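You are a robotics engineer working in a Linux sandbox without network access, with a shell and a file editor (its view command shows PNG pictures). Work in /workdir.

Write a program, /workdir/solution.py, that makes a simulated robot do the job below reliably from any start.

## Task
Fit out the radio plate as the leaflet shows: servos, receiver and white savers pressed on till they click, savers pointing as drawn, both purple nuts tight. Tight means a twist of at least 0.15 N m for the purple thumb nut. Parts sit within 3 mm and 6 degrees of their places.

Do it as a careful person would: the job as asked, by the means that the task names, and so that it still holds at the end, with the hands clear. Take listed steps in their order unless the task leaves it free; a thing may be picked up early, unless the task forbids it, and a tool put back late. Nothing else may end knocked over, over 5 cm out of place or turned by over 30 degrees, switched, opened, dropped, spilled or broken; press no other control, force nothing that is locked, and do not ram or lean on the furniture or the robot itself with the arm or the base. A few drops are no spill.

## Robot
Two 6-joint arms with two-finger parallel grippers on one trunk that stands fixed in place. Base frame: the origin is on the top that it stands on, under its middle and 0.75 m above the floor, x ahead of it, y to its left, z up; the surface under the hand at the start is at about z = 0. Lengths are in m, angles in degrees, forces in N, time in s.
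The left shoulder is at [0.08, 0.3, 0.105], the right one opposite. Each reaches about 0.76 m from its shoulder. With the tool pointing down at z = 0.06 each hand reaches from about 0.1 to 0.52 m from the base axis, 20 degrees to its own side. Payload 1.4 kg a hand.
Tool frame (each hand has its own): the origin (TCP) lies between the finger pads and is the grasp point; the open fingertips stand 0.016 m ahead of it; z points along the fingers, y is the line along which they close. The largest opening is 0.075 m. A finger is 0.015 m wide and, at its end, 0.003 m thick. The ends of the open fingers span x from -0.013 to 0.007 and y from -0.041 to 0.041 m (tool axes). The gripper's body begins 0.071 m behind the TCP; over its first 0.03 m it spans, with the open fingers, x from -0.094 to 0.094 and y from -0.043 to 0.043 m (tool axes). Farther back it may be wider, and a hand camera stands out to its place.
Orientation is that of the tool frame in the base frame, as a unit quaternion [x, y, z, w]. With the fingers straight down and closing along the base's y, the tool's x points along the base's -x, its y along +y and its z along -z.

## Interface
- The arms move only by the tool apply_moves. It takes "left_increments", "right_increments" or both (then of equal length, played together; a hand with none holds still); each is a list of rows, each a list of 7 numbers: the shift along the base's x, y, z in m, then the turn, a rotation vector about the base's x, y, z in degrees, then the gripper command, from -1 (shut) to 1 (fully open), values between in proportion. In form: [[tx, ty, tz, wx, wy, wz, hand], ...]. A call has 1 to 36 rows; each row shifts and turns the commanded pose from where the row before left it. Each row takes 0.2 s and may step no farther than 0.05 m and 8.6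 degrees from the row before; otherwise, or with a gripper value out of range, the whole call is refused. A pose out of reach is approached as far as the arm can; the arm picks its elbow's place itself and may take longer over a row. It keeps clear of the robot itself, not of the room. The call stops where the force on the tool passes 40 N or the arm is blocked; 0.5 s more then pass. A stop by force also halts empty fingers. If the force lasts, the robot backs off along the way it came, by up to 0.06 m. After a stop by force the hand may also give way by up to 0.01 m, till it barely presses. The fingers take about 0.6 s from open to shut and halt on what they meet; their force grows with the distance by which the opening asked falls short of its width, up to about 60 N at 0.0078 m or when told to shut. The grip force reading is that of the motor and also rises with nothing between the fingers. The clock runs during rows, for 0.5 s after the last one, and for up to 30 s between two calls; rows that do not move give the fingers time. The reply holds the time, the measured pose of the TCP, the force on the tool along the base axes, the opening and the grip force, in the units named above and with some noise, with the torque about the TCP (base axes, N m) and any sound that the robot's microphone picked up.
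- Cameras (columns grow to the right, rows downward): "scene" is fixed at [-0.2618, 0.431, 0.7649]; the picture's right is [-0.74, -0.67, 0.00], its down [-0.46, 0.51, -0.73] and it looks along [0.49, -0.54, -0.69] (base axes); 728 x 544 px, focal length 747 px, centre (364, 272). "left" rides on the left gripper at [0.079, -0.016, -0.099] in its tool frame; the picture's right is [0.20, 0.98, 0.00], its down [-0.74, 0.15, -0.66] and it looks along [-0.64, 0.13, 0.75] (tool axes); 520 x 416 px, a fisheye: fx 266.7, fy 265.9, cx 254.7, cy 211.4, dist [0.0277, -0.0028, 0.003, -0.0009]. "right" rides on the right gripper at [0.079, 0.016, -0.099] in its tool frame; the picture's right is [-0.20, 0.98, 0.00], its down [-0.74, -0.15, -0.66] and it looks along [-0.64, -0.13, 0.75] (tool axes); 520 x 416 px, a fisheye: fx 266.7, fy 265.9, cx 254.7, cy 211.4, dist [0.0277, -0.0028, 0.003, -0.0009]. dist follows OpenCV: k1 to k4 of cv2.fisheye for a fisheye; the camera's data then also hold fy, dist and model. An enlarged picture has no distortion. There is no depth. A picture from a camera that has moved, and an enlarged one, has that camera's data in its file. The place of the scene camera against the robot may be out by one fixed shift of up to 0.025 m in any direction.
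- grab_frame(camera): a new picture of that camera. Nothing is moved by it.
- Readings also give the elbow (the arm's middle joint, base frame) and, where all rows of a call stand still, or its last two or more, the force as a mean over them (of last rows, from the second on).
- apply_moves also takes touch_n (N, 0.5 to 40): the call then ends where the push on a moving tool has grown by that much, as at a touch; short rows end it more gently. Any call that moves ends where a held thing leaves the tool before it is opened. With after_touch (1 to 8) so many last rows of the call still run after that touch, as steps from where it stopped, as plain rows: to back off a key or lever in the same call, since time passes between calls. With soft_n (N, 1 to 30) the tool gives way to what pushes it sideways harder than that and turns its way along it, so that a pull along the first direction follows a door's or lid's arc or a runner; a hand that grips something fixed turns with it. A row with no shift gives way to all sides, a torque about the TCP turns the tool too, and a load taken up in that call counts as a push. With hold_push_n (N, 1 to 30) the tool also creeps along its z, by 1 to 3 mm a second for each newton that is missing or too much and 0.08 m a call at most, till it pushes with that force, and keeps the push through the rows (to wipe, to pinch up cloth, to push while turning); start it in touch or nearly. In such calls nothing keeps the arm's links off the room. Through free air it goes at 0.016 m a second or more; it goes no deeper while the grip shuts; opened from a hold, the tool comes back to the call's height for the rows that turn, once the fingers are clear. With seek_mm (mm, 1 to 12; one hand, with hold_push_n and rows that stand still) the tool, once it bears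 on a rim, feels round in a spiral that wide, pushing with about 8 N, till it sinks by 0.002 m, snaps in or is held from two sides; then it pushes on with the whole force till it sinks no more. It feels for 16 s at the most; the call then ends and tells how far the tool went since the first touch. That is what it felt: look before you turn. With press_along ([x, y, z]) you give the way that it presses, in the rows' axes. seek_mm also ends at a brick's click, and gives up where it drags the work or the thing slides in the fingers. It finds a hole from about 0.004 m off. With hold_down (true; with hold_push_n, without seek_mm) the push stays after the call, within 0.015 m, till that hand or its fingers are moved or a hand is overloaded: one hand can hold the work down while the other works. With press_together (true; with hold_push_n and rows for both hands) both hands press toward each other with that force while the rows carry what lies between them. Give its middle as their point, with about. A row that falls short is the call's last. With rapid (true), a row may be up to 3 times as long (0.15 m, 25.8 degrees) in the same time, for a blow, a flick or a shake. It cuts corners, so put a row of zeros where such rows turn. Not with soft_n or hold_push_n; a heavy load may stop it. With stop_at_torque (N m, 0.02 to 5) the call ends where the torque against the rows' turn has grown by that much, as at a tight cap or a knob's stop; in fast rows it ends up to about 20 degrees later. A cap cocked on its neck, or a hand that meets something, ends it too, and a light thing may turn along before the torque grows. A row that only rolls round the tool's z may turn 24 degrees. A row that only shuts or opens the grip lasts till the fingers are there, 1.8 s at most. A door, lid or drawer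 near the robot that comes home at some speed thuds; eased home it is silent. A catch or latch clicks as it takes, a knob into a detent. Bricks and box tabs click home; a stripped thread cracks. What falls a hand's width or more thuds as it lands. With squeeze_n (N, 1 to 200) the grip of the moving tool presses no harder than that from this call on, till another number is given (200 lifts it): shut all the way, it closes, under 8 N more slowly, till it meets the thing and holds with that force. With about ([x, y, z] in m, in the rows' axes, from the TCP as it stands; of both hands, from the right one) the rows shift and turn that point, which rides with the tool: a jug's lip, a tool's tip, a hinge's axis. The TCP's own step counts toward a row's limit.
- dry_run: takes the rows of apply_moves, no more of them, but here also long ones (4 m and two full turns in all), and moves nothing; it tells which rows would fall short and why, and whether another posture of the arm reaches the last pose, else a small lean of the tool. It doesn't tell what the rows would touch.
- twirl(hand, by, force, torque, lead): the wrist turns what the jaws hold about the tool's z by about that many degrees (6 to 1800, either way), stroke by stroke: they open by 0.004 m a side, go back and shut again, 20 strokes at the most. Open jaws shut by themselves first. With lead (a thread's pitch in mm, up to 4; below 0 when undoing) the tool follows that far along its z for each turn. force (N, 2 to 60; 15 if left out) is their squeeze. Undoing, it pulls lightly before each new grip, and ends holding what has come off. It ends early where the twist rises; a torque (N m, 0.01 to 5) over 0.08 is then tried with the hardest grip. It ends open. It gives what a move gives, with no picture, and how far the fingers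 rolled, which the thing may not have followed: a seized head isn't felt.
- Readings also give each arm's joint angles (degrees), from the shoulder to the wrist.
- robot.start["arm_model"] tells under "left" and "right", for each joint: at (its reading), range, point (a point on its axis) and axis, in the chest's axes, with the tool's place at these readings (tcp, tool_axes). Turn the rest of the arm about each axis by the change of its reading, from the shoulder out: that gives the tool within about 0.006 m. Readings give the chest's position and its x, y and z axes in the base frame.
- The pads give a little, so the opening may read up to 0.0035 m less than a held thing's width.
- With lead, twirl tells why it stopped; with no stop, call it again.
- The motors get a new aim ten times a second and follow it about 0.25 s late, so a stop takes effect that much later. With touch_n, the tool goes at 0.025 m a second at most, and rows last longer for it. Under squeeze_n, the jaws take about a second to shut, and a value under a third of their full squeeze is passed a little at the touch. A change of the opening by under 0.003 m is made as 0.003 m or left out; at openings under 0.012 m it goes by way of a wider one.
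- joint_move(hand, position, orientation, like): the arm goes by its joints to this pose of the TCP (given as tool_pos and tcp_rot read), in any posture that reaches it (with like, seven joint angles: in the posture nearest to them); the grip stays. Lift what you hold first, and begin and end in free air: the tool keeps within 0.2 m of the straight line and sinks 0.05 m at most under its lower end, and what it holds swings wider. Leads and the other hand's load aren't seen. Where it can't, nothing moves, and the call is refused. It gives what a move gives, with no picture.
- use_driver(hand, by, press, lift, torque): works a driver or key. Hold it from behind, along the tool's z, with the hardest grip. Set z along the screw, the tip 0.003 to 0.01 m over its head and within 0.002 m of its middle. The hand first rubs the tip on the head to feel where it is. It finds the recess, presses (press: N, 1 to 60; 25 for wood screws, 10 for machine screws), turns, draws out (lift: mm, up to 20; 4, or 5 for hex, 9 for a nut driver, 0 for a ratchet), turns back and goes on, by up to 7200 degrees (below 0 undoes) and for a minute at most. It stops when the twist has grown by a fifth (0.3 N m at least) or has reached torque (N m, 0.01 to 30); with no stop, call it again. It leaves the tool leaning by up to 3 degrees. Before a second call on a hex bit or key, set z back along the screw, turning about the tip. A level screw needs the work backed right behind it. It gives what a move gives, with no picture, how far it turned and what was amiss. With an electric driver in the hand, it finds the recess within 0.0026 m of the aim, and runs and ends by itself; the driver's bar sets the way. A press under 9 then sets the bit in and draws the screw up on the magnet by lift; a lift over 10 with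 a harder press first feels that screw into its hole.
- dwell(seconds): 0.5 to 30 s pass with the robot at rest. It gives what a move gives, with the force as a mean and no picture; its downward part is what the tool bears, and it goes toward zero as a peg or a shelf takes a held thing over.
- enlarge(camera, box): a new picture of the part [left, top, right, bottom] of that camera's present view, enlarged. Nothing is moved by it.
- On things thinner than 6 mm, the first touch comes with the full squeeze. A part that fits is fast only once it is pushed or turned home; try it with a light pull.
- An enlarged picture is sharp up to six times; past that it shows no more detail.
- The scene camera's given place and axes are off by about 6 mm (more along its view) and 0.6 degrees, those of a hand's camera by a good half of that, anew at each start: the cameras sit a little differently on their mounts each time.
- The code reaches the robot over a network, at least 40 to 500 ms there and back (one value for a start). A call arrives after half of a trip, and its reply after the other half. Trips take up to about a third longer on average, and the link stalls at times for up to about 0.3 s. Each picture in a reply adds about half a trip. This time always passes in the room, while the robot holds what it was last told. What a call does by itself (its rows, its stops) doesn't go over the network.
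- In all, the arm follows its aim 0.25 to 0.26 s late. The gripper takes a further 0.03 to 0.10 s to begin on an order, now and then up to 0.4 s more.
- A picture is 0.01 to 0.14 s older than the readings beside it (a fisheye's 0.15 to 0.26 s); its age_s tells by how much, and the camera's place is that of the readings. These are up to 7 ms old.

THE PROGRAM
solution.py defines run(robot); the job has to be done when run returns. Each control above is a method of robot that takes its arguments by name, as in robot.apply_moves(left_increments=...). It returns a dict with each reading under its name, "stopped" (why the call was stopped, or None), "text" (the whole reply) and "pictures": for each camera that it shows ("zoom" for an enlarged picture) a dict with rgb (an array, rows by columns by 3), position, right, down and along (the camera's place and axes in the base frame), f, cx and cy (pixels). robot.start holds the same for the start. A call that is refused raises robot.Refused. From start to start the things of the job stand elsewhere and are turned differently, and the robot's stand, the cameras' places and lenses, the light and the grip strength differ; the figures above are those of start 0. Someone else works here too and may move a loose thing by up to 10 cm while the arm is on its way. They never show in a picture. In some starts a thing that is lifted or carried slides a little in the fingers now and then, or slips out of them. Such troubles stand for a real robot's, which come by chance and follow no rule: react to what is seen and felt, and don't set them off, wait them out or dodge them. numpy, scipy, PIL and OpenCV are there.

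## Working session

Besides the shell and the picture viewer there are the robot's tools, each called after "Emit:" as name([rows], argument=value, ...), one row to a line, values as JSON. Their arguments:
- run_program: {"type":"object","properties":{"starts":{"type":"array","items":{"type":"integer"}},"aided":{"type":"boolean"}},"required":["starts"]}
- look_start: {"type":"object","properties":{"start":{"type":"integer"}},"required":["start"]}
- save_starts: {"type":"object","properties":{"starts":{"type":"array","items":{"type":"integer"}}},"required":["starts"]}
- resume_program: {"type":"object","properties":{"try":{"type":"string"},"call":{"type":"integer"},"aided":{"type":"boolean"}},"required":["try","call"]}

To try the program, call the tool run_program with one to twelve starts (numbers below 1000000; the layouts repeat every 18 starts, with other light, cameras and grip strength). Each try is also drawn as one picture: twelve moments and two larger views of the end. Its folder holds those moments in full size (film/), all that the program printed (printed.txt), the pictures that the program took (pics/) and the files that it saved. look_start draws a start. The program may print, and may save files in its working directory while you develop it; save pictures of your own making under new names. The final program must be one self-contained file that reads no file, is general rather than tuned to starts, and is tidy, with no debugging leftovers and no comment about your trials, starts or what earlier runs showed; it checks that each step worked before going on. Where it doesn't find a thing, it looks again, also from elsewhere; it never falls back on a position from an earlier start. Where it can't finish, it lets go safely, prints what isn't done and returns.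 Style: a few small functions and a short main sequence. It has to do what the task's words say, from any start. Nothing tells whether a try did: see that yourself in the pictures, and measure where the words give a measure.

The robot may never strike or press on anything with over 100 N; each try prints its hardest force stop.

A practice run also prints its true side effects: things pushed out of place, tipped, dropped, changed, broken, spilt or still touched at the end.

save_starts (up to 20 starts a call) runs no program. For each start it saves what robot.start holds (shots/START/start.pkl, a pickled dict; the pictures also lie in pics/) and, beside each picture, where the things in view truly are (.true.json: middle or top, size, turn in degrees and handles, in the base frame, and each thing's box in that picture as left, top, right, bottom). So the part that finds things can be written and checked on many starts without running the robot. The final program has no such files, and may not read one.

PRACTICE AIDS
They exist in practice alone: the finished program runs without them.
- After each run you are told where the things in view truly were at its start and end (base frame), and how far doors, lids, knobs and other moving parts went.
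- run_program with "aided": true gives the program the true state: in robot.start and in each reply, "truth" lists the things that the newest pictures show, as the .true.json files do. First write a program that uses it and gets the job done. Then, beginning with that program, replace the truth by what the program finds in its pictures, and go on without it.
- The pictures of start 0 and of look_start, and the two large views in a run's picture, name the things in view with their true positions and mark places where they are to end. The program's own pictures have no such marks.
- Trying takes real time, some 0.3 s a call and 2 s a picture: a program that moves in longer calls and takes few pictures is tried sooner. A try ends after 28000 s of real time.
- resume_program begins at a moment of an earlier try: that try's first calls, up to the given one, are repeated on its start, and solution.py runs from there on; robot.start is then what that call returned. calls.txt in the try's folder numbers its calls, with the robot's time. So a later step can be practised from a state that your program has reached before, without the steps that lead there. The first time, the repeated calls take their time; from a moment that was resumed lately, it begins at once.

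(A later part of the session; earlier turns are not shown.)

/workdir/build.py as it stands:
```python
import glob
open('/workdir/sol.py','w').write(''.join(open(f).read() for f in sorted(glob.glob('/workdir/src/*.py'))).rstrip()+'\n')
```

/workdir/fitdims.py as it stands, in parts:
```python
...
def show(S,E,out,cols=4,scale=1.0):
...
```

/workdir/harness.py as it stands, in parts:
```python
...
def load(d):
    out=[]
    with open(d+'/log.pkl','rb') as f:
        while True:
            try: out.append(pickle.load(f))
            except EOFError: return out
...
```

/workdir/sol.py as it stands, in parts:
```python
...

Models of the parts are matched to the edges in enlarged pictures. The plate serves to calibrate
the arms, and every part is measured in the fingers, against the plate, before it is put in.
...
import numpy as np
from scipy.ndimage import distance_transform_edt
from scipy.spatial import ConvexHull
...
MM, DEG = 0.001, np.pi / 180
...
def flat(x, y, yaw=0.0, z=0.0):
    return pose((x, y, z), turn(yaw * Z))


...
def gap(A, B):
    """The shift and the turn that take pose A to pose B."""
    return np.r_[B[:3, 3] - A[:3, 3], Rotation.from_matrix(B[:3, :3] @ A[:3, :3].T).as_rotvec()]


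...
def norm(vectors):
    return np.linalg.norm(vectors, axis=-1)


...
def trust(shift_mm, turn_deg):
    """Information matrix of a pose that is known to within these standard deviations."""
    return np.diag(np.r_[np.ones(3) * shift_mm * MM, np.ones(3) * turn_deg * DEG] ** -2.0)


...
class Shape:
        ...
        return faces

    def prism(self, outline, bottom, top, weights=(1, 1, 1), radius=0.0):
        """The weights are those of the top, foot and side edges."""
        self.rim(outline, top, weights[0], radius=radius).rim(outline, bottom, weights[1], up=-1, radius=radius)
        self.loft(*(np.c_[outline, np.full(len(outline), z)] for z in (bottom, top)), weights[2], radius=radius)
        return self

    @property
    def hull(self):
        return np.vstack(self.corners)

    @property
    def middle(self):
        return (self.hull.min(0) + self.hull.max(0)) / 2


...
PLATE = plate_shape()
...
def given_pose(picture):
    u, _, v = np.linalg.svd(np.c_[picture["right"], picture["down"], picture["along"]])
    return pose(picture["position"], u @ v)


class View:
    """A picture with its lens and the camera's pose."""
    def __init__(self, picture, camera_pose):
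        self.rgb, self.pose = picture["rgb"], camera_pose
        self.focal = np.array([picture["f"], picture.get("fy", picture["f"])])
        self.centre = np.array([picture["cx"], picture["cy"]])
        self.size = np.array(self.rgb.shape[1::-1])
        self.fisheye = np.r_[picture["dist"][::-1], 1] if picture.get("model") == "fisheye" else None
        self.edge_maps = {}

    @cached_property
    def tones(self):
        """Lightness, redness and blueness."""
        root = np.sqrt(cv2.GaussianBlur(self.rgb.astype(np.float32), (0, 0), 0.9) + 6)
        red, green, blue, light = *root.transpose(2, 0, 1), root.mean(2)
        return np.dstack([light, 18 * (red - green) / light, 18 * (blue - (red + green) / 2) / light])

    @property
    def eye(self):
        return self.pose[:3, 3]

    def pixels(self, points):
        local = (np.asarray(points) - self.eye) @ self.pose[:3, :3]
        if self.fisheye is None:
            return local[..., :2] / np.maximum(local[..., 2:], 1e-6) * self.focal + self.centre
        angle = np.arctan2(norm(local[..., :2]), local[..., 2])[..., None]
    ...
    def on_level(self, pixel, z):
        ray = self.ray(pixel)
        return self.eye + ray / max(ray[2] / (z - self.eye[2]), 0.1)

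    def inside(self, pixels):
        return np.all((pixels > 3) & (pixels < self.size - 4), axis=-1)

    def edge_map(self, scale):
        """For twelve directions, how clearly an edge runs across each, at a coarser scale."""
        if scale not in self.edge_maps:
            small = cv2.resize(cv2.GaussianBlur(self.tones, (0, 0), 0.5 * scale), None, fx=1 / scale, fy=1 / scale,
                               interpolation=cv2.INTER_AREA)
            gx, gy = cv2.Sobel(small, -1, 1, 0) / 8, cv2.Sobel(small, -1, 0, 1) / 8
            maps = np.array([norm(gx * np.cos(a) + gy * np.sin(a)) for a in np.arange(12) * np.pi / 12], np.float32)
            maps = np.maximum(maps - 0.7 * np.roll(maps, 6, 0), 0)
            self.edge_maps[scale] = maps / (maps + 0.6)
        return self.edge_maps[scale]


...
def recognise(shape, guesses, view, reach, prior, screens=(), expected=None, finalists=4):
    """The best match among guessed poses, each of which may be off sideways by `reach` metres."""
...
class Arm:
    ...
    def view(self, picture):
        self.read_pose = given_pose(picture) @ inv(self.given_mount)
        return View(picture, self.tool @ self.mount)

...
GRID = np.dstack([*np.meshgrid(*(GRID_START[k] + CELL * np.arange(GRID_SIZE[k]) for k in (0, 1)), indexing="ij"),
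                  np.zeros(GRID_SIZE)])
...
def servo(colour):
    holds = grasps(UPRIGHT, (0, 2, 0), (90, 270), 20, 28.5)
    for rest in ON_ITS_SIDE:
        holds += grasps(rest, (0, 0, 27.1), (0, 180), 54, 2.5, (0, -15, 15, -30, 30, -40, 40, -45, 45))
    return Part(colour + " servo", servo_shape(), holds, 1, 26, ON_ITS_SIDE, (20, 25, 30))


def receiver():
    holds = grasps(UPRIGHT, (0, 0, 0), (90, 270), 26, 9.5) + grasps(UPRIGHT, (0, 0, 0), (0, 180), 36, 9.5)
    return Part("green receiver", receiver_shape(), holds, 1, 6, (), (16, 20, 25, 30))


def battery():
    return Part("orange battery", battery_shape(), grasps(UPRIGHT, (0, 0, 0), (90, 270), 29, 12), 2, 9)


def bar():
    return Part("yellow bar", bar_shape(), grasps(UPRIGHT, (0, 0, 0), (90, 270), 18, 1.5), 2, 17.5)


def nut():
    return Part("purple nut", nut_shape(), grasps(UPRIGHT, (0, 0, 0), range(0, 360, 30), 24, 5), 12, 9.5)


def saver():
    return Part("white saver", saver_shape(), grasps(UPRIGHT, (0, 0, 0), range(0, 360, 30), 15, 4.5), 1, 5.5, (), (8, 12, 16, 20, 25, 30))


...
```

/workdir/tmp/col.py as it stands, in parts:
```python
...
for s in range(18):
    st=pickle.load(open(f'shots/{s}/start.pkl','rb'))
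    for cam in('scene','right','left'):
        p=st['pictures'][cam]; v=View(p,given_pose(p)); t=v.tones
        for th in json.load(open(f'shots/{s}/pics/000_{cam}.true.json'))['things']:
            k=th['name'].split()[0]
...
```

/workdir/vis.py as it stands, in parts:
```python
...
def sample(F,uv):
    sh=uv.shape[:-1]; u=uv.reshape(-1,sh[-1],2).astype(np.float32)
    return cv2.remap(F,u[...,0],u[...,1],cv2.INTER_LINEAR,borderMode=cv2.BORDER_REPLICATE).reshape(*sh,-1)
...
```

View /workdir/tmp/w.png

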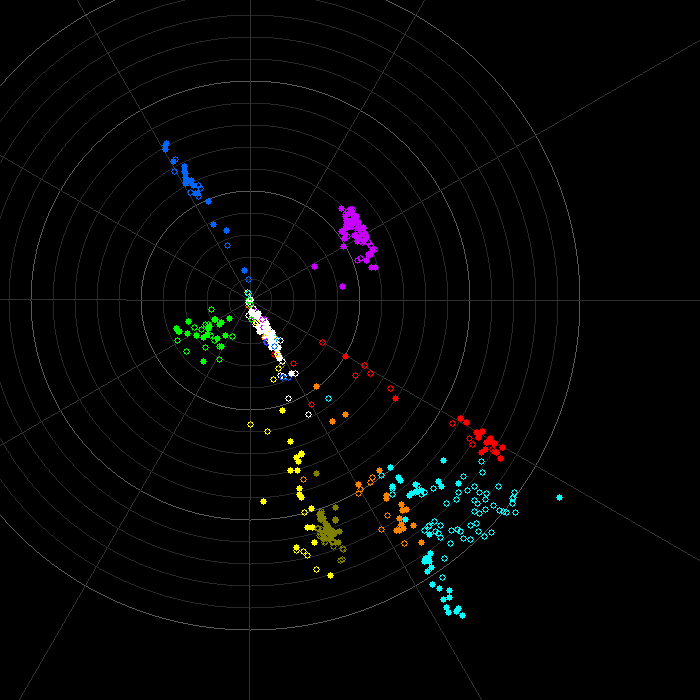

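```bash
cd /workdir && python3 - <<'E'
s=open('src/c_vision.py').read()
s=s.replace('''    @property
    def eye(self):
''','''    @cached_property
    def colour(self):
        """Hue and strength of colour as a complex number."""
        return self.tones[..., 1] + 1j * self.tones[..., 2]

    @property
    def eye(self):
''')
s=s.replace('''    def edge_map(self, scale):''','''    def sample(self, image, points, outside):
        """The image's values where these points show."""
        pixels = self.pixels(points)
        column, row = np.moveaxis(pixels.round().clip(0, self.size - 1).astype(int), -1, 0)
        return np.where(self.inside(pixels), image[row, column], outside)

    def edge_map(self, scale):''')
s=s.rstrip()+'''


# ---------------------------------------------------------------- telling things by their colour

HUES = {"wood": (-62, 20, 0), "blue": (119, 25, 1.3), "purple": (35, 30, 2.2), "red": (-31, 10, 5),
        "orange": (-54, 10, 6.5), "yellow": (-79, 10, 5.5), "green": (-150, 35, 1.2)}  # hue, leeway, least strength


def coloured(view, name):
    if name == "white":
        small = cv2.resize(view.tones, None, fx=0.25, fy=0.25, interpolation=cv2.INTER_AREA)
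        around = cv2.resize(median_filter(small, (13, 13, 1)), tuple(view.size))
        return (view.tones[..., 2] > 0.55 * around[..., 2]) & (view.tones[..., 0] > 0.95 * around[..., 0])
    hue, leeway, least = HUES[name]
    return (np.abs(np.angle(view.colour * np.exp(-1j * hue * DEG))) < leeway * DEG) & (np.abs(view.colour) > least)


def wood_in(view, table_points):
    """The pixels that are coloured as the table is at these points; bright light washes its colour out."""
    light = view.tones[..., 0]
    colour = view.colour / (16.4 - light.clip(8)) ** 0.42
    samples = view.sample(colour, table_points, 0)[view.sample(coloured(view, "wood"), table_points, False)]
    if len(samples) < 500:
        return np.zeros(light.shape, bool)
    ratio = colour / np.percentile(np.abs(samples), 60) / np.exp(1j * np.median(np.angle(samples)))
    return (np.abs(np.angle(ratio)) < 14 * DEG) & (np.abs(ratio) > 0.7) & (np.abs(ratio) < 1.45 + (light - 13.5).clip(0) / 2)


def patches(view, wood, colour, shape):
    """Places on the table where a patch of the colour and about the shape's size lies amid wood, the likeliest first."""
    mask = cv2.morphologyEx(coloured(view, colour).astype(np.uint8), cv2.MORPH_CLOSE, np.ones((3, 3)))
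    count, labels, stats, middles = cv2.connectedComponentsWithStats(mask)
    area, found = ConvexHull(shape.hull).area / 4, []
    for k in np.flatnonzero(stats[1:, 4] > 12) + 1:
        place = view.on_level(middles[k], 0.01)
        pixels_per_metre = view.focal[0] / norm(place - view.eye)
        size = stats[k, 4] / pixels_per_metre ** 2 / area
        if 0.15 < size < 2 and -0.05 < place[0] < 0.7 and abs(place[1]) < 0.8:
            distance = cv2.distanceTransform((labels != k).astype(np.uint8), cv2.DIST_L2, 3) / pixels_per_metre
            amid_wood = wood[(distance > 6 * MM) & (distance < 14 * MM)].mean()
            found += [(amid_wood * min(size, 1 / size), place)] * int(amid_wood > 0.3)
    return [place for _, place in sorted(found, key=lambda entry: -entry[0])]


'''
open('src/c_vision.py','w').write(s)
s=open('src/a_geometry.py').read()
s=s.replace('import distance_transform_edt','import distance_transform_edt, median_filter')
open('src/a_geometry.py','w').write(s)
E
python3 build.py; cat > tmp/cand.py <<'E'
from sol import *
import pickle,sys,json,time
parts=[servo('blue'),servo('red'),receiver(),battery(),bar(),nut(),saver()]
for s in range(18):
    st=pickle.load(open(f'shots/{s}/start.pkl','rb')); out=[]
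    for cam in('scene','right','left'):
        t0=time.time()
        p=st['pictures'][cam]; v=View(p,given_pose(p))
        if cam=='scene': known=(abs(GRID[...,0]-.25)<.17)&(abs(GRID[...,1]+.1)<.27)
        wood=wood_in(v,GRID[known])
        if cam=='scene': known=v.sample(wood,GRID,False)
        T=json.load(open(f'shots/{s}/pics/000_{cam}.true.json'))['things']; line=''
        for part in parts:
            k=part.name.split()[0]; tr=[t for t in T if t['name'].startswith(k) and 'box' in t]
            C=[v.pixels(c) for c in patches(v,wood,k,part.shape)]
            inb=lambda u,t:t['box'][0]-2<u[0]<t['box'][2]+2 and t['box'][1]-2<u[1]<t['box'][3]+2
            sig=''.join('+' if any(inb(u,t) for t in tr) else '-' for u in C)+''.join('M' for t in tr if not any(inb(u,t) for u in C))
            if sig.strip('+'): line+=' %s:%s'%(k[:3],sig)
        out.append(cam[0]+line)
    print(s,' | '.join(out),'%.1f'%(time.time()-t0))
E
./py tmp/cand.py
```

```text
0 s ora:+- yel:+- whi:++---- | r blu:M gre:M ora:-M whi:--M | l red:- ora:---- yel:--- whi:------------- 0.1
1 s ora:+--- yel:+-- whi:++---------- | r blu:M gre:M ora:M whi:+--- | l red:- ora:---- yel:-- whi:-------- 0.1
2 s ora:+--- yel:+- whi:++-------------- | r ora:M yel:-M whi:+- | l red:- ora:-- yel:-- pur:M whi:------------- 0.1
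3 s ora:+- whi:++------------- | r ora:M pur:+M whi:+-----M | l blu:M gre:M ora:----M yel:- whi:+---------- 0.1
4 s ora:+-- yel:+- whi:-++---------- | r red:M yel:M whi:--+-M | l ora:-----M yel:--- pur:M whi:---+----------M 0.1
5 s ora:+---- yel:+- whi:++------------ | r gre:M whi:-------M | l red:- ora:---- yel:-- whi:+-----------M 0.1
6 s ora:+--- whi:++----------- | r pur:MM whi:---- | l red:- ora:---- yel:-- whi:-+-----+-----M 0.1
7 s ora:+- yel:+- whi:+-+--------- | r red:M yel:M pur:+M whi:+--- | l gre:M ora:---- yel:-- whi:-------+M 0.1
8 s ora:+-- whi:++----------------- | r whi:+-----M | l gre:- ora:- yel:-- whi:------------------ 0.1
9 s ora:+- whi:+---+----+---- | r whi:++--------- | l blu:- gre:- ora:----- yel:-- whi:---------------MM 0.1
10 s ora:+- whi:++---------------- | r gre:M whi:++--- | l blu:M ora:----- yel:-- whi:--------------- 0.1
11 s ora:---- yel:+-- whi:++------------ | r pur:+M whi:--M | l blu:M red:-M ora:---- yel:-- whi:+-------------- 0.1
12 s ora:+------ yel:+-- whi:+---+---+------- | r whi:+--- | l ora:--------- yel:-- pur:M whi:--------------- 0.2
13 s ora:+------ yel:+-- whi:++------------------ | r red:M whi:+----M | l gre:M ora:------ yel:-- whi:-------------- 0.1
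14 s whi:+-+------------- | r whi:+--------M | l blu:- red:M ora:------- yel:-- whi:----------MM 0.1
15 s ora:+---- yel:+- whi:+-----+--- | r blu:M red:M yel:M whi:+-+-- | l ora:------- yel:-- pur:M whi:----------M 0.1
16 s ora:+-- yel:+- whi:+-+---------- | r red:M whi:+---M | l blu:M red:+- ora:------- yel:-- whi:------------M 0.1
17 s ora:+--- yel:+- whi:++----------- | r whi:-------- | l blu:M ora:----- yel:-- whi:---------------M 0.1
```

```bash
cd /workdir && python3 - <<'E'
s=open('src/c_vision.py').read()
s=s.replace('''        """Hue and strength of colour as a complex number."""
        return self.tones[..., 1] + 1j * self.tones[..., 2]
''','''        """Hue and strength of colour as a complex number, made up for what bright light washes out."""
        return (self.tones[..., 1] + 1j * self.tones[..., 2]) / (16.4 - self.tones[..., 0].clip(8)) ** 0.42
''')
s=s.replace('''"blue": (119, 25, 1.3), "purple": (35, 30, 2.2), "red": (-31, 10, 5),
        "orange": (-54, 10, 6.5), "yellow": (-79, 10, 5.5), "green": (-150, 35, 1.2)}''','''"blue": (119, 25, 0.6), "purple": (35, 30, 0.9), "red": (-31, 10, 2.2),
        "orange": (-55, 11, 3.7), "yellow": (-82, 13, 3.3), "green": (-150, 35, 0.5)}''')
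s=s.replace('''    """The pixels that are coloured as the table is at these points; bright light washes its colour out."""
    light = view.tones[..., 0]
    colour = view.colour / (16.4 - light.clip(8)) ** 0.42
''','''    """The pixels that are coloured as the table is at these points."""
    light, colour = view.tones[..., 0], view.colour
''')
s=s.replace("(view.tones[..., 0] > 0.95 * around[..., 0])","(view.tones[..., 0] > around[..., 0])")
s=s.replace("            found += [(amid_wood * min(size, 1 / size), place)] * int(amid_wood > 0.3)","            found += [(amid_wood * min(size, 1 / size), place)] * int(amid_wood > (0.55 if colour == \"white\" else 0.3))")
open('src/c_vision.py','w').write(s)
E
python3 build.py; ./py tmp/cand.py | sed 's/ | l.*//'
```

```text
0 s ora:+- yel:+- | r blu:M gre:M ora:M whi:-M
1 s ora:+--- yel:+-- whi:++-- | r blu:M gre:M ora:M whi:+-
2 s ora:+-- yel:+- whi:++------------ | r yel:--M whi:+-
3 s ora:+- whi:++--- | r ora:M pur:+M whi:+--M
4 s ora:+- yel:+- whi:-++- | r red:M yel:M whi:--MM
5 s yel:+- whi:++--- | r gre:M whi:--M
6 s ora:+-- whi:++-- | r pur:MM whi:-
7 s ora:+- yel:+- whi:+-+ | r red:M yel:M pur:+M whi:+-
8 s ora:+-- whi:++- | r whi:+-M
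9 s ora:+- whi:+-++ | r whi:++--
10 s ora:+- whi:+-+---+ | r gre:M whi:++-
11 s ora:---- yel:+-- whi:++--- | r pur:+M whi:-M
12 s ora:+--- yel:+-- whi:++--+- | r whi:+--
13 s ora:+--- yel:+-- whi:++------ | r red:M whi:+-M
14 s whi:+-+- | r whi:-+--M
15 s ora:+-- yel:+- | r blu:M red:M yel:M whi:+-+-
16 s yel:+- whi:+-+---- | r red:M whi:+-M
17 s ora:+--- whi:++-- | r whi:--
```

```bash
cd /workdir && cat > tmp/plate.py <<'E'
from sol import *
import pickle,sys,json,time
np.set_printoptions(precision=1,suppress=True,linewidth=200)
for s in range(int(sys.argv[1]),18,2):
    st=pickle.load(open(f'shots/{s}/start.pkl','rb')); t0=time.time()
    p=st['pictures']['scene']; v=View(p,given_pose(p))
    t=[t for t in json.load(open(f'shots/{s}/pics/000_scene.true.json'))['things'] if t['name']=='radio plate'][0]
    Tt=flat(*t['centre'][:2],t['yaw']*DEG)
    M=[recognise(PLATE,[flat(x,y,yaw*DEG) for yaw in range(0,360,10)],v,.085,trust((15,15,15),(1,1,8)),finalists=3) for x in(.12,.27,.42) for y in(-.4,-.25,-.1,.05,.2)]
    M.sort(key=lambda m:-m.score*min(1,m.support/200))
    print(s,' | '.join('%.2f/%d %s'%(m.score,m.support,(gap(Tt,m.pose)/[MM,MM,MM,1,1,DEG])[[0,1,2,5]].round().astype(int)) for m in M[:3]),'%.0fs'%(time.time()-t0),flush=True)
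E
./py tmp/plate.py 0 > tmp/a.txt & ./py tmp/plate.py 1 > tmp/b.txt; wait; sort -n tmp/a.txt tmp/b.txt
```

```text
0 0.81/493 [0 2 1 0] | 0.52/490 [-18  39   4   0] | 0.49/492 [-18  43   0   0] 4s
1 0.71/497 [  9  25 -15   1] | 0.71/497 [  8  25 -15   1] | 0.44/497 [-5 39 -9  3] 4s
2 0.73/486 [-2 20 -9  1] | 0.44/487 [   6  -17   -6 -179] | 0.44/485 [-12  55 -11   1] 4s
3 0.72/490 [-22 -14  -7  -1] | 0.72/490 [-22 -13  -7  -1] | 0.44/492 [   0 -244   -3  109] 4s
4 0.74/497 [-13   0  -9  -1] | 0.74/497 [-13   1  -9  -1] | 0.44/498 [  48 -268    2  179] 3s
5 0.69/490 [ 1 14 -6  0] | 0.69/490 [ 1 14 -6  0] | 0.40/537 [-323 -223  -13    7] 4s
6 0.71/496 [ 25 -15 -11  -1] | 0.38/518 [-206 -282    7   95] | 0.36/496 [ 18 -41  -2 179] 4s
7 0.74/496 [ -1  -9 -22   0] | 0.41/497 [-33 -11  -2 180] | 0.39/495 [ 290 -175   -3   52] 4s
8 0.67/493 [ 2 15 -3  0] | 0.67/493 [ 3 14 -3  0] | 0.42/494 [  5  33  -3 179] 4s
9 0.62/493 [-15  29 -14   0] | 0.61/494 [-16  31 -12   0] | 0.61/494 [-17  31 -12   0] 3s
10 0.70/489 [  4 -10 -21   1] | 0.70/489 [  3  -9 -21   1] | 0.67/489 [ -3  -3 -13   1] 4s
11 0.67/498 [  9   2 -18   0] | 0.67/498 [  9   2 -17   0] | 0.46/499 [ -4 -10   6   0] 4s
12 0.69/492 [-7 -9 -6  0] | 0.69/492 [-8 -8 -4  0] | 0.37/493 [ -41  -72    0 -180] 4s
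13 0.65/494 [ -2  10 -10   0] | 0.65/494 [ -2   9 -10   0] | 0.65/494 [-3 12 -8  0] 4s
14 0.76/484 [ 1  3 -7  0] | 0.76/484 [ 1  4 -7  0] | 0.63/484 [ 1  6 -9  0] 3s
15 0.69/491 [ 10  -3 -11   0] | 0.69/492 [  9  -2 -10  -1] | 0.68/491 [ 9 -2 -9  0] 4s
16 0.74/498 [-12 -11 -21  -1] | 0.74/498 [-12 -11 -21  -1] | 0.34/491 [ 297 -104   -2   89] 4s
17 0.72/499 [-15  -7  -4   0] | 0.72/499 [-15  -7  -4   0] | 0.35/498 [-158 -265    4  -15] 4s
```

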